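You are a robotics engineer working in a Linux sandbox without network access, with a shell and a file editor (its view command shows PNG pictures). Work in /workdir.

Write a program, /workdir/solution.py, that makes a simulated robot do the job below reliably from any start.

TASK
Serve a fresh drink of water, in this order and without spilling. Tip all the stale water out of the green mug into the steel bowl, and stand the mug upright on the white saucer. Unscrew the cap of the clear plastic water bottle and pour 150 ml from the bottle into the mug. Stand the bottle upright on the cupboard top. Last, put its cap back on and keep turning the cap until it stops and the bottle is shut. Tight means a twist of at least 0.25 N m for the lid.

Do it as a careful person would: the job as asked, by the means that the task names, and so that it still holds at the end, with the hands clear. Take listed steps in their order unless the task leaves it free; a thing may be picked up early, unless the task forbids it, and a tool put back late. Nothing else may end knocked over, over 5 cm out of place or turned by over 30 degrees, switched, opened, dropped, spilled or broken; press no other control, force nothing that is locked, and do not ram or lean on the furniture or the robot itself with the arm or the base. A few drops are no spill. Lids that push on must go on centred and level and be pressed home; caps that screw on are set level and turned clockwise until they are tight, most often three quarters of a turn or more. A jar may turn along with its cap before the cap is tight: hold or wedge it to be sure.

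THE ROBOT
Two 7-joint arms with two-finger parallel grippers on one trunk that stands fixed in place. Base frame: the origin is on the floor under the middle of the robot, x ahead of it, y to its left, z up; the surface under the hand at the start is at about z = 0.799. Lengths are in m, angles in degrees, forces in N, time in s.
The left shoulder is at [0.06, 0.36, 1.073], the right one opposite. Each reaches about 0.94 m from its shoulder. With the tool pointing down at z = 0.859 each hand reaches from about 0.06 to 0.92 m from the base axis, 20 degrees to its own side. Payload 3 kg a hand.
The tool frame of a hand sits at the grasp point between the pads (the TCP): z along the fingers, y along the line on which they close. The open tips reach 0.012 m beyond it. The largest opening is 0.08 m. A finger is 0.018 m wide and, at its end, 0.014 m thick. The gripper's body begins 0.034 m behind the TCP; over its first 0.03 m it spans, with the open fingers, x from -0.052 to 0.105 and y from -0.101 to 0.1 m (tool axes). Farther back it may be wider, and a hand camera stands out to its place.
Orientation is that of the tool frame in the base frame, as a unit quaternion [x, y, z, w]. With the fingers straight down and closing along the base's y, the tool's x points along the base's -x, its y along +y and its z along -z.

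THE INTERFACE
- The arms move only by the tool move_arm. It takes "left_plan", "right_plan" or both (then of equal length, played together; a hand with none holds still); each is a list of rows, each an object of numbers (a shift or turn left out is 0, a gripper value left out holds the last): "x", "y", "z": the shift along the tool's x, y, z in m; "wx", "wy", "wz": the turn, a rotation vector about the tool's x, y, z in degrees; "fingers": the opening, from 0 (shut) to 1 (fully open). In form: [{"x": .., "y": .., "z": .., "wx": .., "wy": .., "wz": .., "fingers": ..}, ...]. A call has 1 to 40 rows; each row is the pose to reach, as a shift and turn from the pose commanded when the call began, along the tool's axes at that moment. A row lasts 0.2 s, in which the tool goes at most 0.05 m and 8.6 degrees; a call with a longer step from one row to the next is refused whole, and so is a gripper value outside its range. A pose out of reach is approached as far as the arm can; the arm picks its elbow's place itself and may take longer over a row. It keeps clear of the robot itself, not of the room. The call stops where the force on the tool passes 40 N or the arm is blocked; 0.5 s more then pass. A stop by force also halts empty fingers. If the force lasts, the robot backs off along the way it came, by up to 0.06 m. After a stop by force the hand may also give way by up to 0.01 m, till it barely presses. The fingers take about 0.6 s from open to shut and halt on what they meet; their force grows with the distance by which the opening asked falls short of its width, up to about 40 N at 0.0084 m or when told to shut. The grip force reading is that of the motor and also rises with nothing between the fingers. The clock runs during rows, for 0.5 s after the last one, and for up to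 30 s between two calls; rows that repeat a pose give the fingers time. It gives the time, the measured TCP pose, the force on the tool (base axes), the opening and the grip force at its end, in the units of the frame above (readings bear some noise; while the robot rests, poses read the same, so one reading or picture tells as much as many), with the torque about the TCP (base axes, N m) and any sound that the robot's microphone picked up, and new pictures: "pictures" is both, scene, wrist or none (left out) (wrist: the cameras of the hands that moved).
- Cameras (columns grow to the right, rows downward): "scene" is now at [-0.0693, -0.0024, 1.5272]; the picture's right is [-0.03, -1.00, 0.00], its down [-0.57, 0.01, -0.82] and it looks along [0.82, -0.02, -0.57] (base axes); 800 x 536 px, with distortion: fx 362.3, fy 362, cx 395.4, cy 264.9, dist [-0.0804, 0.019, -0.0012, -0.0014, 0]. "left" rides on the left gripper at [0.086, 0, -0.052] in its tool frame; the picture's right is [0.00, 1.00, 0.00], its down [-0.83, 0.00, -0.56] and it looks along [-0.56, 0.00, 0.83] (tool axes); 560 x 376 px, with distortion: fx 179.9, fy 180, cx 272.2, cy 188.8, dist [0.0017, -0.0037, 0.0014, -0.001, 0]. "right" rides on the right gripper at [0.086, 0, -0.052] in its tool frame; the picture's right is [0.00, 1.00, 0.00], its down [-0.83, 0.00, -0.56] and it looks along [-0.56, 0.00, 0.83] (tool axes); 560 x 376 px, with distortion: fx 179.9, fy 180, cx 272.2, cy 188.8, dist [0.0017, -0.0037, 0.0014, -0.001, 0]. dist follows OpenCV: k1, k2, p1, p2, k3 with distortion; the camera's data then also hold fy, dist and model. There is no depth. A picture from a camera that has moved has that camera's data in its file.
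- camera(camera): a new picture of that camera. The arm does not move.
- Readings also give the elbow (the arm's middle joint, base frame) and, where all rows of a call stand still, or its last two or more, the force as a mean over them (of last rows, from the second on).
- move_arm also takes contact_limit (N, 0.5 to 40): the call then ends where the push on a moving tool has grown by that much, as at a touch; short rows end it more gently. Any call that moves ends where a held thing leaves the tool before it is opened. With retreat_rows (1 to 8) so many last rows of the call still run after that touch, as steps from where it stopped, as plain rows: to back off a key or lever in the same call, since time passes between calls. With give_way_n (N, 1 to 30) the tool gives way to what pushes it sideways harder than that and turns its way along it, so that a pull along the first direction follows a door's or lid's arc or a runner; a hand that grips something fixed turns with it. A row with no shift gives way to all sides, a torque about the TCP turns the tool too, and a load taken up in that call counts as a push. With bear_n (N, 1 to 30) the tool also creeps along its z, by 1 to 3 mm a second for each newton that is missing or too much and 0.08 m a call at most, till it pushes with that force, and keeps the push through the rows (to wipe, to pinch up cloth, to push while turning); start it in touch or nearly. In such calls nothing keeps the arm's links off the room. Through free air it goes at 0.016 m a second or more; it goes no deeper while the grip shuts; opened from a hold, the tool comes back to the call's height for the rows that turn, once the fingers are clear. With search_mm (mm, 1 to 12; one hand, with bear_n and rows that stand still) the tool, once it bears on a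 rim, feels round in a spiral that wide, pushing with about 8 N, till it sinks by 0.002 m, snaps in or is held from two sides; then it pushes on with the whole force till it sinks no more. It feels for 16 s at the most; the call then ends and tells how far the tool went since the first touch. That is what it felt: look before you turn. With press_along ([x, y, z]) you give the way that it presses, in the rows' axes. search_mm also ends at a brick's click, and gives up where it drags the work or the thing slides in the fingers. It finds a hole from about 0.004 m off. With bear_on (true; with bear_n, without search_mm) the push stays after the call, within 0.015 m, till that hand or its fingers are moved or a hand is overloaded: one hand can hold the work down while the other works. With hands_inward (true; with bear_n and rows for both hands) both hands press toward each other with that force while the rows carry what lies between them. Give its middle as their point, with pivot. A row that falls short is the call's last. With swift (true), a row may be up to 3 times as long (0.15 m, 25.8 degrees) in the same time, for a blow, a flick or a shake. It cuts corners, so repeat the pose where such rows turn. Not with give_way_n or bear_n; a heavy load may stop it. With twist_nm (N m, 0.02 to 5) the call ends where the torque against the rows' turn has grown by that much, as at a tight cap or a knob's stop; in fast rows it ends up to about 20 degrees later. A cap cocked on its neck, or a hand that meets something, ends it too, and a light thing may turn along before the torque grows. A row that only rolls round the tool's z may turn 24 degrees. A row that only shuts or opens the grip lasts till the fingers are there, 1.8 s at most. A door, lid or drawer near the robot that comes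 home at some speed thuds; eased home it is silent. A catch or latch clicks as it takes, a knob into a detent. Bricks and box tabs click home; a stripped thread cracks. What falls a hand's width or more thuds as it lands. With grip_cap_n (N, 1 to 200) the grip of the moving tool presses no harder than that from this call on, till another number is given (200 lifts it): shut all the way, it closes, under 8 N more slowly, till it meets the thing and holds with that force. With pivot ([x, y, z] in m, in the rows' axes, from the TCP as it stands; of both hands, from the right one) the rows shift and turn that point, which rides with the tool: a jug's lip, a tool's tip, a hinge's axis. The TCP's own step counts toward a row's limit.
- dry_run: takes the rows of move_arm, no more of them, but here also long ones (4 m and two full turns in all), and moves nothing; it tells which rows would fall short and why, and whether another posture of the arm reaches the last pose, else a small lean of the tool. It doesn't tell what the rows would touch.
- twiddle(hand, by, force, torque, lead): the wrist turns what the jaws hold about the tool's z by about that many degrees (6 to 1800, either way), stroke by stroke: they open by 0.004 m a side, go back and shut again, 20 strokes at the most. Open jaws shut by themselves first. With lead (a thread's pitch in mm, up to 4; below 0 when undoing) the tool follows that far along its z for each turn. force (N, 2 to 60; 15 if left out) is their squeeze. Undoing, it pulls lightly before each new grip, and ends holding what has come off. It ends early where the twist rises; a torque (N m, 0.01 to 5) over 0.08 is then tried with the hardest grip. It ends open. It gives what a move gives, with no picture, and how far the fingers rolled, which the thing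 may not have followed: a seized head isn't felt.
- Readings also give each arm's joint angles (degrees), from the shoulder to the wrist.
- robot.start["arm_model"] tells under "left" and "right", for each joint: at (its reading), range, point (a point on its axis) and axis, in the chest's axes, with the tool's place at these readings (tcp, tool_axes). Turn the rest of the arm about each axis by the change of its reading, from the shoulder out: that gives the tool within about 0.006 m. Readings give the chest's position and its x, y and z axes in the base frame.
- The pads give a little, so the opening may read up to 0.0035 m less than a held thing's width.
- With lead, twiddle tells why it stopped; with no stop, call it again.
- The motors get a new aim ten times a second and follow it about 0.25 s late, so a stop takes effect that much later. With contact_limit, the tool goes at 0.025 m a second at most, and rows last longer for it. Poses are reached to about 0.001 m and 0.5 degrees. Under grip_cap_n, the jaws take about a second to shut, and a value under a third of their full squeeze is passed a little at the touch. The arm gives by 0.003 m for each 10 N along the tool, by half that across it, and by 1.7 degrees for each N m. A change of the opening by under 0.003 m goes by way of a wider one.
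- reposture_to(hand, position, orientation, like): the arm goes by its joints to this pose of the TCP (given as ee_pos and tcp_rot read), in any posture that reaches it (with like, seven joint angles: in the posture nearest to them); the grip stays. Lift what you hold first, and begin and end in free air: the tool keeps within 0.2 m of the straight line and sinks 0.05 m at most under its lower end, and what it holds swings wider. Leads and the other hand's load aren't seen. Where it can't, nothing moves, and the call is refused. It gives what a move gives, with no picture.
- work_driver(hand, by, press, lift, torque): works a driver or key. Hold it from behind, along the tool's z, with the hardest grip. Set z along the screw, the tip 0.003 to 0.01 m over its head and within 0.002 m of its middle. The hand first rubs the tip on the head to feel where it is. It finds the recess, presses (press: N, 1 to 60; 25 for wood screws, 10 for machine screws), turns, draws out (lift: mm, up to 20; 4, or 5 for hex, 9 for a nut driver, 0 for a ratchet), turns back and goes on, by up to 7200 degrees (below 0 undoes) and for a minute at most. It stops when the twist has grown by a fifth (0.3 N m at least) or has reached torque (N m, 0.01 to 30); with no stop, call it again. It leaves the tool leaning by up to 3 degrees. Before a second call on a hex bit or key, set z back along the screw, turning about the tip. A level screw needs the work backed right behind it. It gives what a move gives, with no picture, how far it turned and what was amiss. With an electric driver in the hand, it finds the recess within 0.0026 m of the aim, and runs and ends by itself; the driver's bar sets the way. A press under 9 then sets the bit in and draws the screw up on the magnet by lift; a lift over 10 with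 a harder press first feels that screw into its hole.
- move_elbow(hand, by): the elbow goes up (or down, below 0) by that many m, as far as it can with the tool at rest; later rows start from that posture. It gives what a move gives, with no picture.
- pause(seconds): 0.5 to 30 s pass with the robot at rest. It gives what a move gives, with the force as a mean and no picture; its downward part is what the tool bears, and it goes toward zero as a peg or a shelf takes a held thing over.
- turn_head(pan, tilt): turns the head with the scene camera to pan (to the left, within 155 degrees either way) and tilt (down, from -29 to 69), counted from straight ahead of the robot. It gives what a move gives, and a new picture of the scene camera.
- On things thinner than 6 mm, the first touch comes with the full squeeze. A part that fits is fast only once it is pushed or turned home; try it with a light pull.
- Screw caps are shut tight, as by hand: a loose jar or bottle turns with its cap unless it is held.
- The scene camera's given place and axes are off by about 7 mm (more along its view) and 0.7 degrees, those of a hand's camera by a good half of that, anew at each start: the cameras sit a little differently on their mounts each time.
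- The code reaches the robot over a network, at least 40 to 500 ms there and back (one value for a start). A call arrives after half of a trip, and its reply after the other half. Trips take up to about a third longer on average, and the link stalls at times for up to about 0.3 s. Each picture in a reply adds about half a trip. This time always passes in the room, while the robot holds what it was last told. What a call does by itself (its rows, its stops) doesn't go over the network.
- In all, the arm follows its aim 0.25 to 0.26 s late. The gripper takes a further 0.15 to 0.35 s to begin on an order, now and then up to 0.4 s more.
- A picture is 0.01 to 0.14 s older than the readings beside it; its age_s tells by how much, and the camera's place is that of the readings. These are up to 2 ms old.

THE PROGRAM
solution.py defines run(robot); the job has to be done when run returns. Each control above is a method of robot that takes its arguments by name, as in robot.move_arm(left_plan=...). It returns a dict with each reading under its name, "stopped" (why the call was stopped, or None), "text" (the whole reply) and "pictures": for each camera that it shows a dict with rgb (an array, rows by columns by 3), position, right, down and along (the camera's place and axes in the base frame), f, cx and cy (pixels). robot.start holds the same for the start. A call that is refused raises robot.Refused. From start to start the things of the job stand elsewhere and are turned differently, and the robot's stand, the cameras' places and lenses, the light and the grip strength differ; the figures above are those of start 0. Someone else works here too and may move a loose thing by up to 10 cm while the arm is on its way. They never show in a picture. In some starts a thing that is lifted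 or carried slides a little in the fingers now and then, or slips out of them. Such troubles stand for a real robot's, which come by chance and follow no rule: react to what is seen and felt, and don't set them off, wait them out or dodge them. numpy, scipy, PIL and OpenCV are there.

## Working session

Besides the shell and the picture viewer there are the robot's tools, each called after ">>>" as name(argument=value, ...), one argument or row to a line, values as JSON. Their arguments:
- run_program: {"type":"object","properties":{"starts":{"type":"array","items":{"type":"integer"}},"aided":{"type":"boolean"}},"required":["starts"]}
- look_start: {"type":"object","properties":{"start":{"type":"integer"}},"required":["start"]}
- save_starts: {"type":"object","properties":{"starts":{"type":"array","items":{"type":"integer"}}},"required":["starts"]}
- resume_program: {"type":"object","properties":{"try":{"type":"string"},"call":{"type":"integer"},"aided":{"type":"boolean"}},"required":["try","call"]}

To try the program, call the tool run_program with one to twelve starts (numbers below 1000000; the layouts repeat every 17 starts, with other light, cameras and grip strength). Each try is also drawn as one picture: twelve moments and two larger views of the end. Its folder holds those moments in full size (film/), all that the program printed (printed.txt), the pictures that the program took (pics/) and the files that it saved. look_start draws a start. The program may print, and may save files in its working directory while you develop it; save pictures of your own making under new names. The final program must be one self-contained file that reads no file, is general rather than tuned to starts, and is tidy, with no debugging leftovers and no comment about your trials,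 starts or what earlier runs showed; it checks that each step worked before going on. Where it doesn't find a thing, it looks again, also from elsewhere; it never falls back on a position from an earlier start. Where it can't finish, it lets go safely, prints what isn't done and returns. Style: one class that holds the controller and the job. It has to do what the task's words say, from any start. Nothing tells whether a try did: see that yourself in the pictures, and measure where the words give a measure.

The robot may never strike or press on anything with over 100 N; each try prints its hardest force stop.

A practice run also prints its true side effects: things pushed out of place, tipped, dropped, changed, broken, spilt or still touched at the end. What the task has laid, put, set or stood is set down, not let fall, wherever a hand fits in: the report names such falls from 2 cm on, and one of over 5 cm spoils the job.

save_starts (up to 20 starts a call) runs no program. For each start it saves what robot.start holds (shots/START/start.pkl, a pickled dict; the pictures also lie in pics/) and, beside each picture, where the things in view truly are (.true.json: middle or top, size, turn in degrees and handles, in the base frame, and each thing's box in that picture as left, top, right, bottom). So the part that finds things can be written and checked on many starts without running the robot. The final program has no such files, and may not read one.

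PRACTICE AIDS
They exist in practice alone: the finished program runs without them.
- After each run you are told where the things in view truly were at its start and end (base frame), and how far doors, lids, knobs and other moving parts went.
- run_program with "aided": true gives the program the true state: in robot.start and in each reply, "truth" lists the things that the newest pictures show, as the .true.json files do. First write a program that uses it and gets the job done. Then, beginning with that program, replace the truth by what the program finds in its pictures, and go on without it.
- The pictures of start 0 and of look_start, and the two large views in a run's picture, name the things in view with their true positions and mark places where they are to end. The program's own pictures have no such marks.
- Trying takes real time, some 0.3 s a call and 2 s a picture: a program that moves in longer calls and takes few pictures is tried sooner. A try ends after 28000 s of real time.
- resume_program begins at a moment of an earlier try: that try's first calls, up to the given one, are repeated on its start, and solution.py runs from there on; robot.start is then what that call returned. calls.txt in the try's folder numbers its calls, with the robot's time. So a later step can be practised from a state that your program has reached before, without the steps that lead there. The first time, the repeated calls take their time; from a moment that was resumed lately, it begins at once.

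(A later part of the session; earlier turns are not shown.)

>>> run_program(
  starts=[71,72,73,74,75,77,80,81,82,83,84,85],
  aided=false,
)

```text
start 71: the program ran to its end; ended at 749 s after 314 calls; force stops 0; side effects: none; picture: runs/016_start71/film.png
truly, at the start (base frame, m): mug middle [0.653, 0.141, 0.847], turned -50.0 degrees; steel bowl middle [0.903, 0.006, 0.835], turned -64.0 degrees; saucer middle [0.691, -0.158, 0.81], turned -90.0 degrees; water bottle middle [0.668, 0.357, 0.906], turned 172.0 degrees; cupboard top top [0.791, -0.15, 0.8], turned -90.0 degrees; lid middle [0.668, 0.357, 1.01], turned 172.0 degrees; kettle lid middle [0.832, 0.295, 1.015], turned to -0.0 degrees (shut 0.0, open 82.0); box lid middle [0.711, -0.32, 0.897], turned -90.0 degrees
truly, at the end (base frame, m): mug middle [0.692, -0.174, 0.854], turned -66.0 degrees; steel bowl middle [0.903, 0.006, 0.835], turned -63.0 degrees; saucer middle [0.691, -0.158, 0.81], turned -90.0 degrees; water bottle middle [0.643, 0.074, 0.906], turned 145.0 degrees; cupboard top top [0.791, -0.15, 0.8], turned -90.0 degrees; lid middle [0.643, 0.074, 1.01], turned -105.0 degrees; kettle lid middle [0.832, 0.295, 1.015], turned to -0.0 degrees (shut 0.0, open 82.0); box lid middle [0.711, -0.32, 0.897], turned -90.0 degrees; kettle middle [0.831, 0.267, 0.914], turned -90.0 degrees; kettle switch middle [0.734, 0.242, 0.838], turned to 0.0 degrees (shut 0.0, open 14.0); gift box middle [0.711, -0.32, 0.848], turned -90.0 degrees; dial middle [0.921, -0.21, 0.848], turned to 0.0 degrees (shut 0.0, open 355.0); tongs middle [0.845, -0.345, 0.815], turned -90.0 degrees; kettle base middle [0.831, 0.298, 0.811], turned -90.0 degrees; kettle base plug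 middle [1.008, 0.39, 0.94], turned -90.0 degrees; kitchen timer middle [0.921, -0.21, 0.817], turned -90.0 degrees
truly, parts that move: kettle lid turns from 0 (shut) to 82 (open) degrees: -0 at the start, -0 to -0 on the way, -0 at the end; dial turns from 0 (shut) to 355 (open) degrees: 0 at the start, 0 to 0 on the way, 0 at the end; kettle switch turns from 0 (shut) to 14 (open) degrees: 0 at the start, 0 to 0 on the way, 0 at the end; left cupboard door turns from 0 (shut) to 108 (open) degrees: 0 at the start, 0 to 0 on the way, 0 at the end; surface cleaner bottle trigger turns from 0 (shut) to 20 (open) degrees: -0 at the start, -0 to -0 on the way, -0 at the end
Trouble: the bottle has slid too far in the fingers
By its weight, the bottle has given 154 ml.

start 72: the program ran to its end; ended at 692 s after 261 calls; force stops 0; side effects: none; picture: runs/016_start72/film.png
truly, at the start (base frame, m): mug middle [0.692, -0.017, 0.847], turned 166.0 degrees; steel bowl middle [0.876, -0.078, 0.835], turned -85.0 degrees; saucer middle [0.691, -0.158, 0.81], turned -90.0 degrees; water bottle middle [0.659, 0.187, 0.906], turned -72.0 degrees; cupboard top top [0.791, -0.15, 0.8], turned -90.0 degrees; lid middle [0.659, 0.187, 1.01], turned -73.0 degrees; kettle lid middle [0.832, 0.295, 1.015], turned to -0.0 degrees (shut 0.0, open 82.0); box lid middle [0.711, -0.32, 0.897], turned -90.0 degrees; kettle switch middle [0.734, 0.242, 0.838], turned to 0.0 degrees (shut 0.0, open 14.0); kettle middle [0.831, 0.267, 0.914], turned -90.0 degrees; gift box middle [0.711, -0.32, 0.848], turned -90.0 degrees
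truly, at the end (base frame, m): mug middle [0.704, -0.154, 0.854], turned 9.0 degrees; steel bowl middle [0.876, -0.078, 0.835], turned -85.0 degrees; saucer middle [0.691, -0.158, 0.81], turned -90.0 degrees; water bottle middle [0.644, 0.075, 0.906], turned -95.0 degrees; cupboard top top [0.791, -0.15, 0.8], turned -90.0 degrees; kettle lid middle [0.832, 0.295, 1.015], turned to -0.0 degrees (shut 0.0, open 82.0); box lid middle [0.711, -0.32, 0.897], turned -90.0 degrees; gift box middle [0.711, -0.32, 0.848], turned -90.0 degrees; surface cleaner bottle trigger middle [0.911, -0.613, 1.025], turned to -0.0 degrees (shut 0.0, open 20.0); kettle middle [0.831, 0.267, 0.914], turned -90.0 degrees; kettle base plug middle [1.008, 0.39, 0.94], turned -90.0 degrees; tongs middle [0.845, -0.345, 0.815], turned -90.0 degrees; kettle switch middle [0.734, 0.242, 0.838], turned to 0.0 degrees (shut 0.0, open 14.0); dial middle [0.921, -0.21, 0.848], turned to 0.0 degrees (shut 0.0, open 355.0); lid middle [0.644, 0.075, 1.01], turned 16.0 degrees; kettle base middle [0.831, 0.298, 0.811], turned -90.0 degrees
truly, parts that move: kettle lid turns from 0 (shut) to 82 (open) degrees: -0 at the start, -0 to -0 on the way, -0 at the end; kettle switch turns from 0 (shut) to 14 (open) degrees: 0 at the start, 0 to 0 on the way, 0 at the end; dial turns from 0 (shut) to 355 (open) degrees: 0 at the start, 0 to 0 on the way, 0 at the end; left cupboard door turns from 0 (shut) to 108 (open) degrees: 0 at the start, 0 to 0 on the way, 0 at the end; surface cleaner bottle trigger turns from 0 (shut) to 20 (open) degrees: -0 at the start, -0 to -0 on the way, -0 at the end
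By its weight, the bottle has given 143 ml.

start 73: the program ran to its end; ended at 784 s after 298 calls; force stops 0; side effects: none; picture: runs/016_start73/film.png
truly, at the start (base frame, m): mug middle [0.702, 0.0, 0.847], turned 180.0 degrees; steel bowl middle [0.934, 0.052, 0.835], turned -4.0 degrees; saucer middle [0.691, -0.158, 0.81], turned -90.0 degrees; water bottle middle [0.657, 0.119, 0.906], turned 54.0 degrees; cupboard top top [0.791, -0.15, 0.8], turned -90.0 degrees; lid middle [0.657, 0.119, 1.01], turned 54.0 degrees; kettle lid middle [0.832, 0.295, 1.015], turned to -0.0 degrees (shut 0.0, open 82.0); box lid middle [0.711, -0.32, 0.897], turned -90.0 degrees; kettle middle [0.831, 0.267, 0.914], turned -90.0 degrees; kettle switch middle [0.734, 0.242, 0.838], turned to 0.0 degrees (shut 0.0, open 14.0); gift box middle [0.711, -0.32, 0.848], turned -90.0 degrees
truly, at the end (base frame, m): mug middle [0.711, -0.152, 0.854], turned 22.0 degrees; steel bowl middle [0.934, 0.052, 0.835], turned -4.0 degrees; saucer middle [0.691, -0.158, 0.81], turned -90.0 degrees; water bottle middle [0.644, 0.075, 0.906], turned 55.0 degrees; cupboard top top [0.791, -0.15, 0.8], turned -90.0 degrees; kettle lid middle [0.832, 0.295, 1.015], turned to -0.0 degrees (shut 0.0, open 82.0); box lid middle [0.711, -0.32, 0.897], turned -90.0 degrees; gift box middle [0.711, -0.32, 0.848], turned -90.0 degrees; surface cleaner bottle trigger middle [0.911, -0.613, 1.025], turned to -0.0 degrees (shut 0.0, open 20.0); kettle middle [0.831, 0.267, 0.914], turned -90.0 degrees; kettle base plug middle [1.008, 0.39, 0.94], turned -90.0 degrees; tongs middle [0.845, -0.345, 0.815], turned -90.0 degrees; kettle switch middle [0.734, 0.242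, 0.838], turned to 0.0 degrees (shut 0.0, open 14.0); dial middle [0.921, -0.21, 0.848], turned to 0.0 degrees (shut 0.0, open 355.0); lid middle [0.644, 0.075, 1.01], turned 157.0 degrees; kettle base middle [0.831, 0.298, 0.811], turned -90.0 degrees
truly, parts that move: kettle lid turns from 0 (shut) to 82 (open) degrees: -0 at the start, -0 to -0 on the way, -0 at the end; kettle switch turns from 0 (shut) to 14 (open) degrees: 0 at the start, 0 to 0 on the way, 0 at the end; dial turns from 0 (shut) to 355 (open) degrees: 0 at the start, 0 to 0 on the way, 0 at the end; surface cleaner bottle trigger turns from 0 (shut) to 20 (open) degrees: -0 at the start, -0 to -0 on the way, -0 at the end; left cupboard door turns from 0 (shut) to 108 (open) degrees: 0 at the start, 0 to 0 on the way, 0 at the end
By its weight, the bottle has given 160 ml.

start 74: the program ran to its end; ended at 645 s after 260 calls; force stops 0; side effects: none; picture: runs/016_start74/film.png
truly, at the start (base frame, m): mug middle [0.609, 0.262, 0.847], turned 95.0 degrees; steel bowl middle [0.864, 0.054, 0.835], turned 92.0 degrees; saucer middle [0.656, 0.031, 0.81], turned -119.0 degrees; water bottle middle [0.619, 0.402, 0.906], turned 132.0 degrees; cupboard top top [0.791, -0.1, 0.8], turned -90.0 degrees; lid middle [0.619, 0.402, 1.01], turned 132.0 degrees; kettle lid middle [0.832, 0.344, 1.015], turned to -0.0 degrees (shut 0.0, open 82.0); box lid middle [0.711, -0.27, 0.897], turned -90.0 degrees; kettle switch middle [0.735, 0.292, 0.838], turned to 0.0 degrees (shut 0.0, open 14.0); kettle middle [0.831, 0.316, 0.914], turned -90.0 degrees
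truly, at the end (base frame, m): mug middle [0.672, 0.039, 0.854], turned 38.0 degrees; steel bowl middle [0.864, 0.054, 0.835], turned 92.0 degrees; saucer middle [0.656, 0.031, 0.81], turned -119.0 degrees; water bottle middle [0.625, 0.159, 0.906], turned 112.0 degrees; cupboard top top [0.791, -0.1, 0.8], turned -90.0 degrees; kettle lid middle [0.832, 0.344, 1.015], turned to -0.0 degrees (shut 0.0, open 82.0); box lid middle [0.711, -0.27, 0.897], turned -90.0 degrees; surface cleaner bottle trigger middle [0.911, -0.564, 1.025], turned to -0.0 degrees (shut 0.0, open 20.0); kettle middle [0.831, 0.316, 0.914], turned -90.0 degrees; lid middle [0.625, 0.159, 1.01], turned -137.0 degrees; gift box middle [0.711, -0.27, 0.848], turned -90.0 degrees; kettle base plug middle [1.008, 0.44, 0.94], turned -90.0 degrees; kettle switch middle [0.735, 0.292, 0.838], turned to 0.0 degrees (shut 0.0, open 14.0); tongs middle [0.844, -0.295, 0.815], turned -90.0 degrees; kettle base middle [0.831, 0.348, 0.811], turned -90.0 degrees; sponge middle [0.911, -0.43, 0.816]
truly, parts that move: kettle lid turns from 0 (shut) to 82 (open) degrees: -0 at the start, -0 to -0 on the way, -0 at the end; kettle switch turns from 0 (shut) to 14 (open) degrees: 0 at the start, 0 to 0 on the way, 0 at the end; dial turns from 0 (shut) to 355 (open) degrees: 0 at the start, 0 to 0 on the way, 0 at the end; left cupboard door turns from 0 (shut) to 108 (open) degrees: 0 at the start, 0 to 0 on the way, 0 at the end; surface cleaner bottle trigger turns from 0 (shut) to 20 (open) degrees: -0 at the start, -0 to -0 on the way, -0 at the end
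By its weight, the bottle has given 142 ml.

start 75: the program ran to its end; ended at 756 s after 276 calls; force stops 0; side effects: none; picture: runs/016_start75/film.png
truly, at the start (base frame, m): mug middle [0.643, 0.202, 0.847], turned 171.0 degrees; steel bowl middle [0.911, -0.002, 0.835], turned -56.0 degrees; saucer middle [0.657, -0.133, 0.81], turned 180.0 degrees; water bottle middle [0.615, 0.096, 0.906], turned 160.0 degrees; cupboard top top [0.791, -0.15, 0.8], turned -90.0 degrees; lid middle [0.615, 0.096, 1.01], turned 160.0 degrees; kettle lid middle [0.832, 0.294, 1.015], turned to -0.0 degrees (shut 0.0, open 82.0); box lid middle [0.711, -0.32, 0.897], turned -90.0 degrees; kettle switch middle [0.735, 0.242, 0.838], turned to 0.0 degrees (shut 0.0, open 14.0); kettle middle [0.831, 0.266, 0.914], turned -90.0 degrees; gift box middle [0.711, -0.32, 0.848], turned -90.0 degrees
truly, at the end (base frame, m): mug middle [0.671, -0.124, 0.854], turned 23.0 degrees; steel bowl middle [0.911, -0.002, 0.835], turned -56.0 degrees; saucer middle [0.657, -0.133, 0.81], turned 180.0 degrees; water bottle middle [0.641, 0.076, 0.906], turned 160.0 degrees; cupboard top top [0.791, -0.15, 0.8], turned -90.0 degrees; kettle lid middle [0.832, 0.294, 1.015], turned to -0.0 degrees (shut 0.0, open 82.0); box lid middle [0.711, -0.32, 0.897], turned -90.0 degrees; gift box middle [0.711, -0.32, 0.848], turned -90.0 degrees; surface cleaner bottle trigger middle [0.911, -0.614, 1.025], turned to -0.0 degrees (shut 0.0, open 20.0); kettle middle [0.831, 0.266, 0.914], turned -90.0 degrees; kettle base plug middle [1.008, 0.39, 0.94], turned -90.0 degrees; tongs middle [0.844, -0.345, 0.815], turned -90.0 degrees; kettle switch middle [0.735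, 0.242, 0.838], turned to 0.0 degrees (shut 0.0, open 14.0); dial middle [0.921, -0.21, 0.848], turned to 0.0 degrees (shut 0.0, open 355.0); lid middle [0.641, 0.076, 1.01], turned -92.0 degrees; kettle base middle [0.831, 0.298, 0.811], turned -90.0 degrees
truly, parts that move: kettle lid turns from 0 (shut) to 82 (open) degrees: -0 at the start, -0 to -0 on the way, -0 at the end; kettle switch turns from 0 (shut) to 14 (open) degrees: 0 at the start, 0 to 0 on the way, 0 at the end; dial turns from 0 (shut) to 355 (open) degrees: 0 at the start, 0 to 0 on the way, 0 at the end; left cupboard door turns from 0 (shut) to 108 (open) degrees: 0 at the start, 0 to 0 on the way, 0 at the end; surface cleaner bottle trigger turns from 0 (shut) to 20 (open) degrees: -0 at the start, -0 to -0 on the way, -0 at the end
By its weight, the bottle has given 146 ml.

start 77: the program ran to its end; ended at 647 s after 261 calls; force stops 0; side effects: none; picture: runs/016_start77/film.png
truly, at the start (base frame, m): mug middle [0.889, -0.114, 0.847], turned 4.0 degrees; steel bowl middle [0.868, 0.042, 0.835], turned -78.0 degrees; saucer middle [0.741, -0.158, 0.81], turned -90.0 degrees; water bottle middle [0.667, 0.197, 0.906], turned -103.0 degrees; cupboard top top [0.841, -0.15, 0.8], turned -90.0 degrees; lid middle [0.667, 0.197, 1.01], turned -103.0 degrees; kettle lid middle [0.882, 0.295, 1.015], turned to -0.0 degrees (shut 0.0, open 82.0); kettle switch middle [0.784, 0.242, 0.838], turned to 0.0 degrees (shut 0.0, open 14.0); kettle middle [0.881, 0.267, 0.914], turned -90.0 degrees; kettle base middle [0.881, 0.298, 0.811], turned -90.0 degrees; box lid middle [0.761, -0.32, 0.897], turned -90.0 degrees
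truly, at the end (base frame, m): mug middle [0.762, -0.162, 0.854], turned -12.0 degrees; steel bowl middle [0.868, 0.042, 0.835], turned -78.0 degrees; saucer middle [0.741, -0.158, 0.81], turned -90.0 degrees; water bottle middle [0.693, -0.007, 0.906], turned -124.0 degrees; cupboard top top [0.841, -0.15, 0.8], turned -90.0 degrees; kettle lid middle [0.882, 0.295, 1.015], turned to -0.0 degrees (shut 0.0, open 82.0); box lid middle [0.761, -0.32, 0.897], turned -90.0 degrees; gift box middle [0.761, -0.32, 0.848], turned -90.0 degrees; lid middle [0.693, -0.007, 1.01], turned 106.0 degrees; kettle middle [0.881, 0.267, 0.914], turned -90.0 degrees; surface cleaner bottle trigger middle [0.961, -0.613, 1.025], turned to -0.0 degrees (shut 0.0, open 20.0); tongs middle [0.895, -0.345, 0.815], turned -90.0 degrees; kettle base plug middle [1.058, 0.39, 0.94], turned -90.0 degrees; kettle switch middle [0.784, 0.242, 0.838], turned to 0.0 degrees (shut 0.0, open 14.0)
truly, parts that move: kettle lid turns from 0 (shut) to 82 (open) degrees: -0 at the start, -0 to -0 on the way, -0 at the end; kettle switch turns from 0 (shut) to 14 (open) degrees: 0 at the start, 0 to 0 on the way, 0 at the end; dial turns from 0 (shut) to 355 (open) degrees: 0 at the start, 0 to 0 on the way, 0 at the end; left cupboard door turns from 0 (shut) to 108 (open) degrees: 0 at the start, 0 to 0 on the way, 0 at the end; surface cleaner bottle trigger turns from 0 (shut) to 20 (open) degrees: -0 at the start, -0 to -0 on the way, -0 at the end
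By its weight, the bottle has given 142 ml.

start 80: the program ran to its end; ended at 957 s after 390 calls; force stops 0; side effects: none; picture: runs/016_start80/film.png
truly, at the start (base frame, m): mug middle [0.675, -0.022, 0.847], turned 76.0 degrees; steel bowl middle [0.955, -0.116, 0.835], turned -96.0 degrees; saucer middle [0.769, -0.185, 0.81], turned 84.0 degrees; water bottle middle [0.722, 0.326, 0.906], turned -39.0 degrees; cupboard top top [0.841, -0.2, 0.8], turned -90.0 degrees; lid middle [0.722, 0.326, 1.01], turned -39.0 degrees; box lid middle [0.761, -0.37, 0.897], turned -90.0 degrees; kettle lid middle [0.882, 0.244, 1.015], turned to -0.0 degrees (shut 0.0, open 82.0); kettle switch middle [0.785, 0.192, 0.838], turned to 0.0 degrees (shut 0.0, open 14.0); gift box middle [0.761, -0.37, 0.848], turned -90.0 degrees; kettle middle [0.881, 0.216, 0.914], turned -90.0 degrees
truly, at the end (base frame, m): mug middle [0.786, -0.177, 0.854], turned 20.0 degrees; steel bowl middle [0.955, -0.116, 0.835], turned -96.0 degrees; saucer middle [0.769, -0.185, 0.81], turned 84.0 degrees; water bottle middle [0.7, -0.011, 0.906], turned -47.0 degrees; cupboard top top [0.841, -0.2, 0.8], turned -90.0 degrees; lid middle [0.7, -0.011, 1.01], turned 42.0 degrees; box lid middle [0.761, -0.37, 0.897], turned -90.0 degrees; kettle lid middle [0.882, 0.244, 1.015], turned to -0.0 degrees (shut 0.0, open 82.0); gift box middle [0.761, -0.37, 0.848], turned -90.0 degrees
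truly, parts that move: kettle lid turns from 0 (shut) to 82 (open) degrees: -0 at the start, -0 to -0 on the way, -0 at the end; kettle switch turns from 0 (shut) to 14 (open) degrees: 0 at the start, 0 to 0 on the way, 0 at the end; dial turns from 0 (shut) to 355 (open) degrees: 0 at the start, 0 to 0 on the way, 0 at the end; surface cleaner bottle trigger turns from 0 (shut) to 20 (open) degrees: -0 at the start, -0 to -0 on the way, -0 at the end; left cupboard door turns from 0 (shut) to 108 (open) degrees: 0 at the start, 0 to 0 on the way, 0 at the end
Trouble: the mug slipped out of the fingers
Trouble: the mug is not to be seen
By its weight, the bottle has given 155 ml.

start 81: the program ran to its end; ended at 145 s after 82 calls; force stops 0; side effects: mug tipped; mug was dropped, not set down; picture: runs/016_start81/film.png
truly, at the start (base frame, m): mug middle [0.692, 0.008, 0.847], turned 47.0 degrees; steel bowl middle [0.91, -0.056, 0.835], turned -165.0 degrees; saucer middle [0.667, -0.206, 0.81], turned 180.0 degrees; water bottle middle [0.607, 0.159, 0.906], turned 10.0 degrees; cupboard top top [0.791, -0.2, 0.8], turned -90.0 degrees; lid middle [0.607, 0.159, 1.01], turned 10.0 degrees; kettle lid middle [0.832, 0.244, 1.015], turned to -0.0 degrees (shut 0.0, open 82.0); box lid middle [0.711, -0.37, 0.897], turned -90.0 degrees; kettle switch middle [0.735, 0.192, 0.838], turned to 0.0 degrees (shut 0.0, open 14.0); kettle middle [0.831, 0.216, 0.914], turned -90.0 degrees
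truly, at the end (base frame, m): mug middle [0.919, -0.054, 0.836], turned -19.0 degrees; steel bowl middle [0.916, -0.049, 0.835], turned -168.0 degrees; saucer middle [0.667, -0.206, 0.81], turned 180.0 degrees; water bottle middle [0.607, 0.159, 0.906], turned 10.0 degrees; cupboard top top [0.791, -0.2, 0.8], turned -90.0 degrees; kettle lid middle [0.832, 0.244, 1.015], turned to -0.0 degrees (shut 0.0, open 82.0); box lid middle [0.711, -0.37, 0.897], turned -90.0 degrees; gift box middle [0.711, -0.37, 0.848], turned -90.0 degrees; lid middle [0.607, 0.159, 1.01], turned 10.0 degrees; kettle base plug middle [1.008, 0.34, 0.94], turned -90.0 degrees; tongs middle [0.844, -0.395, 0.815], turned -90.0 degrees; kettle middle [0.831, 0.216, 0.914], turned -90.0 degrees; dial middle [0.921, -0.26, 0.848], turned to 0.0 degrees (shut 0.0, open 355.0); surface cleaner bottle trigger middle [0.911, -0.664, 1.025], turned to -0.0 degrees (shut 0.0, open 20.0); kitchen timer middle [0.921, -0.26, 0.817], turned -90.0 degrees; kettle switch middle [0.735, 0.192, 0.838], turned to 0.0 degrees (shut 0.0, open 14.0)
truly, parts that move: kettle lid turns from 0 (shut) to 82 (open) degrees: -0 at the start, -0 to -0 on the way, -0 at the end; kettle switch turns from 0 (shut) to 14 (open) degrees: 0 at the start, 0 to 0 on the way, 0 at the end; dial turns from 0 (shut) to 355 (open) degrees: 0 at the start, 0 to 0 on the way, 0 at the end; surface cleaner bottle trigger turns from 0 (shut) to 20 (open) degrees: -0 at the start, -0 to -0 on the way, -0 at the end
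Trouble: the mug slipped out of the fingers
Trouble: the mug is not to be seen
Trouble: there is no room to grip the mug
Trouble: the mug is not to be seen
Trouble: there is no room to grip the mug
Trouble: the mug is not to be seen
Trouble: there is no room to grip the mug
Trouble: the mug is not to be seen
Trouble: the mug is not to be seen
Trouble: the mug is not to be seen
Not done: the mug is not emptied; the mug is not on the saucer; the drink is not poured

start 82: the program ran to its end; ended at 711 s after 279 calls; force stops 0; side effects: none; picture: runs/016_start82/film.png
truly, at the start (base frame, m): mug middle [0.735, 0.05, 0.847], turned -151.0 degrees; steel bowl middle [0.929, -0.056, 0.835], turned 1.0 degrees; saucer middle [0.689, -0.111, 0.81], turned -8.0 degrees; water bottle middle [0.667, 0.359, 0.906], turned 150.0 degrees; cupboard top top [0.841, -0.15, 0.8], turned -90.0 degrees; lid middle [0.667, 0.359, 1.01], turned 150.0 degrees; box lid middle [0.761, -0.32, 0.897], turned -90.0 degrees
truly, at the end (base frame, m): mug middle [0.703, -0.119, 0.854], turned -35.0 degrees; steel bowl middle [0.929, -0.056, 0.835], turned 1.0 degrees; saucer middle [0.689, -0.111, 0.81], turned -8.0 degrees; water bottle middle [0.677, 0.024, 0.906], turned 124.0 degrees; cupboard top top [0.841, -0.15, 0.8], turned -90.0 degrees; kettle lid middle [0.882, 0.295, 1.015], turned to -0.0 degrees (shut 0.0, open 82.0); box lid middle [0.761, -0.32, 0.897], turned -90.0 degrees; gift box middle [0.761, -0.32, 0.848], turned -90.0 degrees; kettle middle [0.881, 0.267, 0.914], turned -90.0 degrees; lid middle [0.677, 0.024, 1.01], turned -159.0 degrees; tongs middle [0.895, -0.345, 0.815], turned -90.0 degrees; kettle base plug middle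 [1.058, 0.39, 0.94], turned -90.0 degrees; kettle switch middle [0.784, 0.242, 0.838], turned to 0.0 degrees (shut 0.0, open 14.0)
truly, parts that move: kettle lid turns from 0 (shut) to 82 (open) degrees: -0 at the start, -0 to -0 on the way, -0 at the end; kettle switch turns from 0 (shut) to 14 (open) degrees: 0 at the start, 0 to 0 on the way, 0 at the end; dial turns from 0 (shut) to 355 (open) degrees: 0 at the start, 0 to 0 on the way, 0 at the end; left cupboard door turns from 0 (shut) to 108 (open) degrees: 0 at the start, 0 to 0 on the way, 0 at the end; surface cleaner bottle trigger turns from 0 (shut) to 20 (open) degrees: -0 at the start, -0 to -0 on the way, -0 at the end
By its weight, the bottle has given 145 ml.

start 83: the program ran to its end; ended at 715 s after 281 calls; force stops 0; side effects: none; picture: runs/016_start83/film.png
truly, at the start (base frame, m): mug middle [0.712, 0.029, 0.847], turned 150.0 degrees; steel bowl middle [0.91, -0.004, 0.835], turned 180.0 degrees; saucer middle [0.691, -0.158, 0.81], turned -90.0 degrees; water bottle middle [0.603, 0.137, 0.906], turned 87.0 degrees; cupboard top top [0.791, -0.15, 0.8], turned -90.0 degrees; lid middle [0.603, 0.137, 1.01], turned 87.0 degrees; kettle lid middle [0.832, 0.294, 1.015], turned to -0.0 degrees (shut 0.0, open 82.0); kettle switch middle [0.735, 0.242, 0.838], turned to 0.0 degrees (shut 0.0, open 14.0); kettle middle [0.831, 0.266, 0.914], turned -90.0 degrees; box lid middle [0.711, -0.32, 0.897], turned -90.0 degrees; kettle base middle [0.831, 0.298, 0.811], turned -90.0 degrees
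truly, at the end (base frame, m): mug middle [0.709, -0.155, 0.854], turned 11.0 degrees; steel bowl middle [0.91, -0.004, 0.835], turned 180.0 degrees; saucer middle [0.691, -0.158, 0.81], turned -90.0 degrees; water bottle middle [0.647, 0.062, 0.906], turned 85.0 degrees; cupboard top top [0.791, -0.15, 0.8], turned -90.0 degrees; kettle lid middle [0.832, 0.294, 1.015], turned to -0.0 degrees (shut 0.0, open 82.0); box lid middle [0.711, -0.32, 0.897], turned -90.0 degrees; gift box middle [0.711, -0.32, 0.848], turned -90.0 degrees; surface cleaner bottle trigger middle [0.911, -0.614, 1.025], turned to -0.0 degrees (shut 0.0, open 20.0); kettle middle [0.831, 0.266, 0.914], turned -90.0 degrees; kettle base plug middle [1.008, 0.39, 0.94], turned -90.0 degrees; tongs middle [0.844, -0.345, 0.815], turned -90.0 degrees; kettle switch middle [0.735, 0.242, 0.838], turned to 0.0 degrees (shut 0.0, open 14.0); dial middle [0.921, -0.21, 0.848], turned to 0.0 degrees (shut 0.0, open 355.0); kettle base middle [0.831, 0.298, 0.811], turned -90.0 degrees; lid middle [0.647, 0.062, 1.01], turned 157.0 degrees
truly, parts that move: kettle lid turns from 0 (shut) to 82 (open) degrees: -0 at the start, -0 to -0 on the way, -0 at the end; kettle switch turns from 0 (shut) to 14 (open) degrees: 0 at the start, 0 to 0 on the way, 0 at the end; dial turns from 0 (shut) to 355 (open) degrees: 0 at the start, 0 to 0 on the way, 0 at the end; left cupboard door turns from 0 (shut) to 108 (open) degrees: 0 at the start, 0 to 0 on the way, 0 at the end; surface cleaner bottle trigger turns from 0 (shut) to 20 (open) degrees: -0 at the start, -0 to -0 on the way, -0 at the end
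By its weight, the bottle has given 147 ml.

start 84: the program ran to its end; ended at 730 s after 289 calls; force stops 0; side effects: none; picture: runs/016_start84/film.png
truly, at the start (base frame, m): mug middle [0.642, 0.022, 0.847], turned -88.0 degrees; steel bowl middle [0.926, 0.008, 0.835], turned 59.0 degrees; saucer middle [0.716, -0.136, 0.81], turned 88.0 degrees; water bottle middle [0.622, 0.137, 0.906], turned 176.0 degrees; cupboard top top [0.791, -0.15, 0.8], turned -90.0 degrees; lid middle [0.622, 0.137, 1.01], turned 176.0 degrees; kettle lid middle [0.832, 0.294, 1.015], turned to -0.0 degrees (shut 0.0, open 82.0); box lid middle [0.711, -0.32, 0.897], turned -90.0 degrees; kettle switch middle [0.735, 0.242, 0.838], turned to 0.0 degrees (shut 0.0, open 14.0); gift box middle [0.711, -0.32, 0.848], turned -90.0 degrees; kettle middle [0.831, 0.266, 0.914], turned -90.0 degrees
truly, at the end (base frame, m): mug middle [0.731, -0.144, 0.854], turned -33.0 degrees; steel bowl middle [0.926, 0.008, 0.835], turned 59.0 degrees; saucer middle [0.716, -0.136, 0.81], turned 88.0 degrees; water bottle middle [0.648, 0.062, 0.906], turned 174.0 degrees; cupboard top top [0.791, -0.15, 0.8], turned -90.0 degrees; kettle lid middle [0.832, 0.294, 1.015], turned to -0.0 degrees (shut 0.0, open 82.0); box lid middle [0.711, -0.32, 0.897], turned -90.0 degrees; gift box middle [0.711, -0.32, 0.848], turned -90.0 degrees; surface cleaner bottle trigger middle [0.911, -0.614, 1.025], turned to -0.0 degrees (shut 0.0, open 20.0); kettle middle [0.831, 0.266, 0.914], turned -90.0 degrees; kettle base plug middle [1.008, 0.39, 0.94], turned -90.0 degrees; tongs middle [0.844, -0.345, 0.815], turned -90.0 degrees; kettle switch middle [0.735, 0.242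, 0.838], turned to 0.0 degrees (shut 0.0, open 14.0); dial middle [0.921, -0.21, 0.848], turned to 0.0 degrees (shut 0.0, open 355.0); kettle base middle [0.831, 0.298, 0.811], turned -90.0 degrees; lid middle [0.648, 0.062, 1.01], turned -95.0 degrees
truly, parts that move: kettle lid turns from 0 (shut) to 82 (open) degrees: -0 at the start, -0 to -0 on the way, -0 at the end; kettle switch turns from 0 (shut) to 14 (open) degrees: 0 at the start, 0 to 0 on the way, 0 at the end; dial turns from 0 (shut) to 355 (open) degrees: 0 at the start, 0 to 0 on the way, 0 at the end; left cupboard door turns from 0 (shut) to 108 (open) degrees: 0 at the start, 0 to 0 on the way, 0 at the end; surface cleaner bottle trigger turns from 0 (shut) to 20 (open) degrees: -0 at the start, -0 to -0 on the way, -0 at the end
By its weight, the bottle has given 157 ml.

start 85: the program ran to its end; ended at 843 s after 294 calls; force stops 0; side effects: none; picture: runs/016_start85/film.png
truly, at the start (base frame, m): mug middle [0.637, 0.049, 0.847], turned -147.0 degrees; steel bowl middle [0.895, 0.079, 0.835], turned 164.0 degrees; saucer middle [0.691, -0.108, 0.81], turned -90.0 degrees; water bottle middle [0.645, 0.173, 0.906], turned 3.0 degrees; cupboard top top [0.791, -0.1, 0.8], turned -90.0 degrees; lid middle [0.645, 0.173, 1.01], turned 3.0 degrees; box lid middle [0.711, -0.27, 0.897], turned -90.0 degrees; kettle lid middle [0.832, 0.344, 1.015], turned to -0.0 degrees (shut 0.0, open 82.0); gift box middle [0.711, -0.27, 0.848], turned -90.0 degrees; kettle switch middle [0.735, 0.292, 0.838], turned to 0.0 degrees (shut 0.0, open 14.0); kettle middle [0.831, 0.316, 0.914], turned -90.0 degrees
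truly, at the end (base frame, m): mug middle [0.705, -0.116, 0.854], turned -37.0 degrees; steel bowl middle [0.895, 0.079, 0.835], turned 164.0 degrees; saucer middle [0.691, -0.108, 0.81], turned -90.0 degrees; water bottle middle [0.646, 0.064, 0.906], turned -5.0 degrees; cupboard top top [0.791, -0.1, 0.8], turned -90.0 degrees; kettle lid middle [0.832, 0.344, 1.015], turned to -0.0 degrees (shut 0.0, open 82.0); box lid middle [0.711, -0.27, 0.897], turned -90.0 degrees; surface cleaner bottle trigger middle [0.911, -0.564, 1.025], turned to -0.0 degrees (shut 0.0, open 20.0); kettle middle [0.831, 0.316, 0.914], turned -90.0 degrees; gift box middle [0.711, -0.27, 0.848], turned -90.0 degrees; kettle base plug middle [1.008, 0.44, 0.94], turned -90.0 degrees; kettle switch middle [0.735, 0.292, 0.838], turned to 0.0 degrees (shut 0.0, open 14.0); tongs middle [0.844, -0.295, 0.815], turned -90.0 degrees; kettle base middle [0.831, 0.348, 0.811], turned -90.0 degrees; sponge middle [0.911, -0.43, 0.816]; dish cloth middle [0.723, -0.532, 0.801]
truly, parts that move: kettle lid turns from 0 (shut) to 82 (open) degrees: -0 at the start, -0 to -0 on the way, -0 at the end; kettle switch turns from 0 (shut) to 14 (open) degrees: 0 at the start, 0 to 0 on the way, 0 at the end; dial turns from 0 (shut) to 355 (open) degrees: 0 at the start, 0 to 0 on the way, 0 at the end; surface cleaner bottle trigger turns from 0 (shut) to 20 (open) degrees: -0 at the start, -0 to -0 on the way, -0 at the end; left cupboard door turns from 0 (shut) to 108 (open) degrees: 0 at the start, 0 to 0 on the way, 0 at the end
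By its weight, the bottle has given 150 ml.
```

```bash
cd /workdir; ls; ls runs | tail -30; ls runs/016_start81 runs/016_start81/pics runs/016_start81/film; cat runs/016_start81/printed.txt
```

```text
dev
pics
runs
shots
solution.py
start0
014_start53
014_start54
014_start55
014_start56
014_start57
014_start58
015_start59
015_start60
015_start61
015_start62
015_start63
015_start64
015_start65
015_start66
015_start67
015_start68
015_start69
015_start70
016_start71
016_start72
016_start73
016_start74
016_start75
016_start77
016_start80
016_start81
016_start82
016_start83
016_start84
016_start85
runs/016_start81:
calls.txt
film
film.png
pics
printed.txt
solution.py

runs/016_start81/film:
00_0s.png
01_9s.png
02_39s.png
03_52s.png
04_63s.png
05_69s.png
06_87s.png
07_94s.png
08_112s.png
09_119s.png
10_138s.png
11_145s.png

runs/016_start81/pics:
000_left.json
000_left.png
000_right.json
000_right.png
000_scene.json
000_scene.png
005_left.json
005_left.png
006_right.json
006_right.png
007_scene.json
007_scene.png
010_right.json
010_right.png
012_right.json
012_right.png
015_right.json
015_right.png
018_right.json
018_right.png
021_right.json
021_right.png
023_right.json
023_right.png
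025_left.json
025_left.png
028_left.json
028_left.png
029_right.json
029_right.png
040_left.json
040_left.png
041_right.json
041_right.png
042_scene.json
042_scene.png
047_left.json
047_left.png
048_right.json
048_right.png
049_scene.json
049_scene.png
054_left.json
054_left.png
055_right.json
055_right.png
056_scene.json
056_scene.png
061_left.json
061_left.png
062_right.json
062_right.png
063_scene.json
063_scene.png
068_left.json
068_left.png
069_right.json
069_right.png
070_scene.json
070_scene.png
075_left.json
075_left.png
076_right.json
076_right.png
077_scene.json
077_scene.png
082_left.json
082_left.png
083_right.json
083_right.png
084_scene.json
084_scene.png
088_left.json
088_left.png
089_right.json
089_right.png
090_scene.json
090_scene.png
094_left.json
094_left.png
095_right.json
095_right.png
096_scene.json
096_scene.png
Trouble: the mug slipped out of the fingers
Trouble: the mug is not to be seen
Trouble: there is no room to grip the mug
Trouble: the mug is not to be seen
Trouble: there is no room to grip the mug
Trouble: the mug is not to be seen
Trouble: there is no room to grip the mug
Trouble: the mug is not to be seen
Trouble: the mug is not to be seen
Trouble: the mug is not to be seen
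Not done: the mug is not emptied; the mug is not on the saucer; the drink is not poured
```

View /workdir/runs/016_start81/film.png

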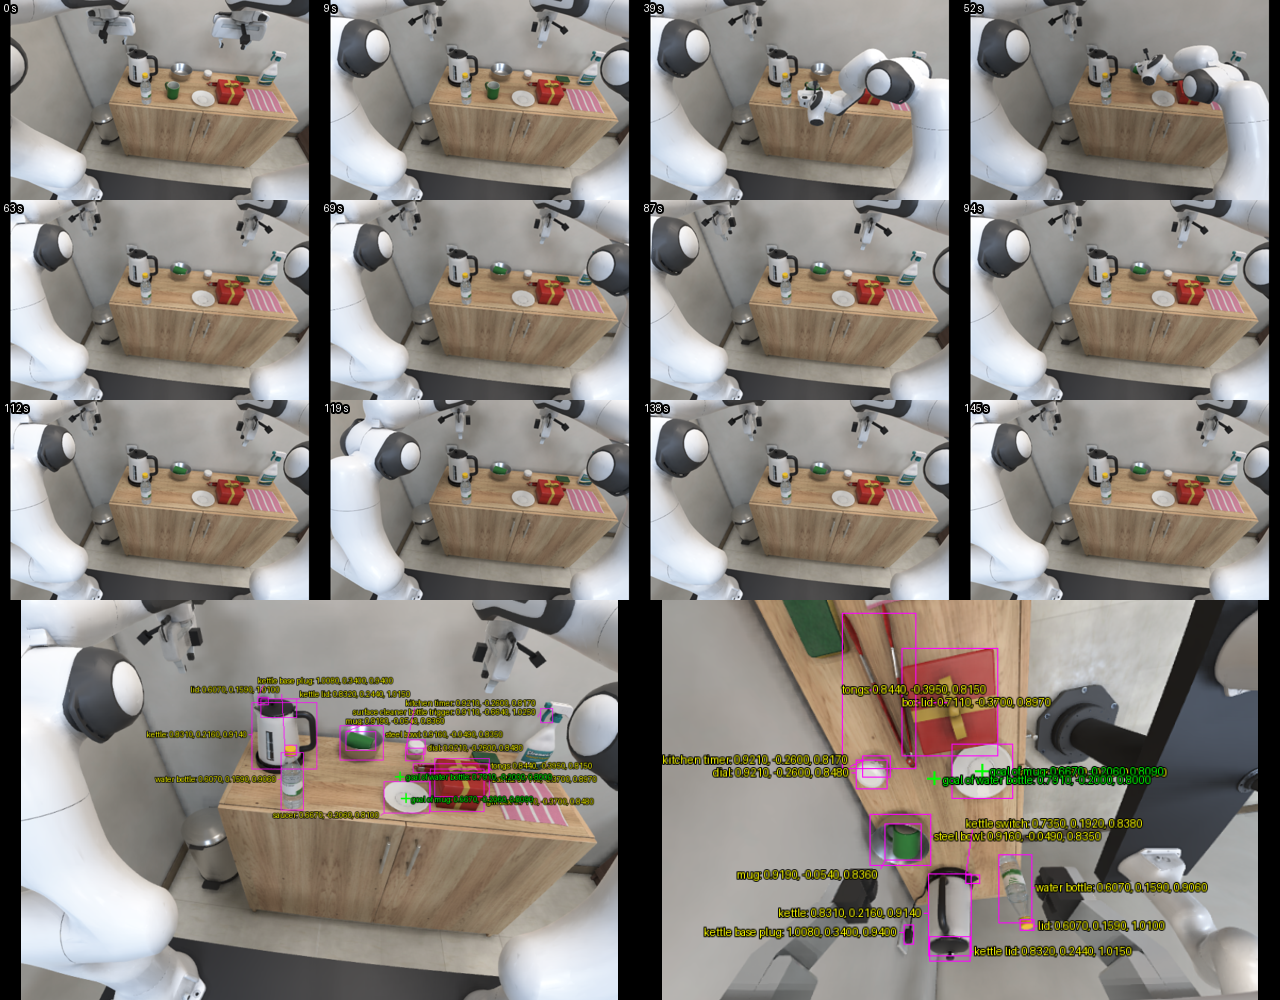

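```bash
cd /workdir; cut -c1-400 runs/016_start81/calls.txt | sed -n 1,45p; echo; cat runs/016_start80/printed.txt; cut -c1-300 runs/016_start80/calls.txt | sed -n 1,60p
```

```text
1 1.4 s pause
2 4.1 s reposture_to
3 6.9 s reposture_to
4 7.0 s camera
5 8.2 s camera
6 8.8 s camera
7 24.0 s reposture_to
8 24.1 s camera
9 27.8 s move_arm
10 27.9 s camera
11 33.1 s move_arm
12 33.2 s camera
13 34.1 s move_arm
14 36.7 s move_arm
15 36.7 s camera
16 38.6 s move_arm
17 38.6 s camera
18 40.1 s move_arm
19 40.1 s camera
20 41.7 s pause
21 41.8 s camera
22 47.2 s move_arm
23 47.2 s camera
24 47.5 s camera
25 49.6 s move_arm
26 50.7 s pause
27 52.2 s move_arm
28 53.8 s move_arm
29 58.2 s move_arm
30 62.1 s reposture_to
31 63.3 s reposture_to
32 63.4 s camera
33 63.5 s camera
34 63.6 s camera
35 68.0 s pause
36 69.1 s reposture_to
37 71.3 s reposture_to
38 71.3 s camera
39 71.5 s camera
40 71.6 s camera
41 84.0 s pause
42 85.4 s reposture_to
43 86.9 s reposture_to
44 87.0 s camera
45 87.1 s camera

Trouble: the mug slipped out of the fingers
Trouble: the mug is not to be seen
By its weight, the bottle has given 155 ml.
1 1.1 s pause
2 2.0 s move_arm
3 3.7 s move_arm
4 6.5 s reposture_to
5 7.4 s move_arm
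6 9.1 s move_arm
7 12.2 s reposture_to
8 12.4 s camera
9 13.1 s camera
10 14.3 s camera
11 37.5 s reposture_to
12 37.7 s camera
13 41.5 s move_arm
14 41.8 s camera
15 42.2 s camera
16 42.5 s camera
17 48.9 s move_arm
18 49.0 s camera
19 50.1 s move_arm
20 52.6 s move_arm
21 52.8 s camera
22 54.4 s move_arm
23 54.5 s camera
24 56.0 s move_arm
25 56.2 s camera
26 58.0 s pause
27 58.2 s camera
28 61.4 s move_arm
29 62.6 s pause
30 64.1 s move_arm
31 65.8 s move_arm
32 69.7 s move_arm
33 74.1 s reposture_to
34 75.5 s reposture_to
35 75.7 s camera
36 76.0 s camera
37 76.3 s camera
38 93.5 s reposture_to
39 93.7 s camera
40 97.5 s move_arm
41 97.7 s camera
42 100.8 s move_arm
43 101.0 s camera
44 102.2 s move_arm
45 104.8 s move_arm
46 106.1 s move_arm
47 106.3 s camera
48 107.9 s move_arm
49 108.1 s camera
50 110.0 s pause
51 114.1 s move_arm
52 116.9 s move_arm
53 117.8 s move_arm
54 119.1 s move_arm
55 120.8 s move_arm
56 121.0 s camera
57 129.1 s move_arm
58 132.8 s reposture_to
59 133.0 s camera
60 136.7 s move_arm
```

```bash
cd /workdir; wc -l dev/job.py dev/sight1.py solution.py
```

```text
  1152 dev/job.py
   277 dev/sight1.py
  1428 solution.py
  2857 total
```

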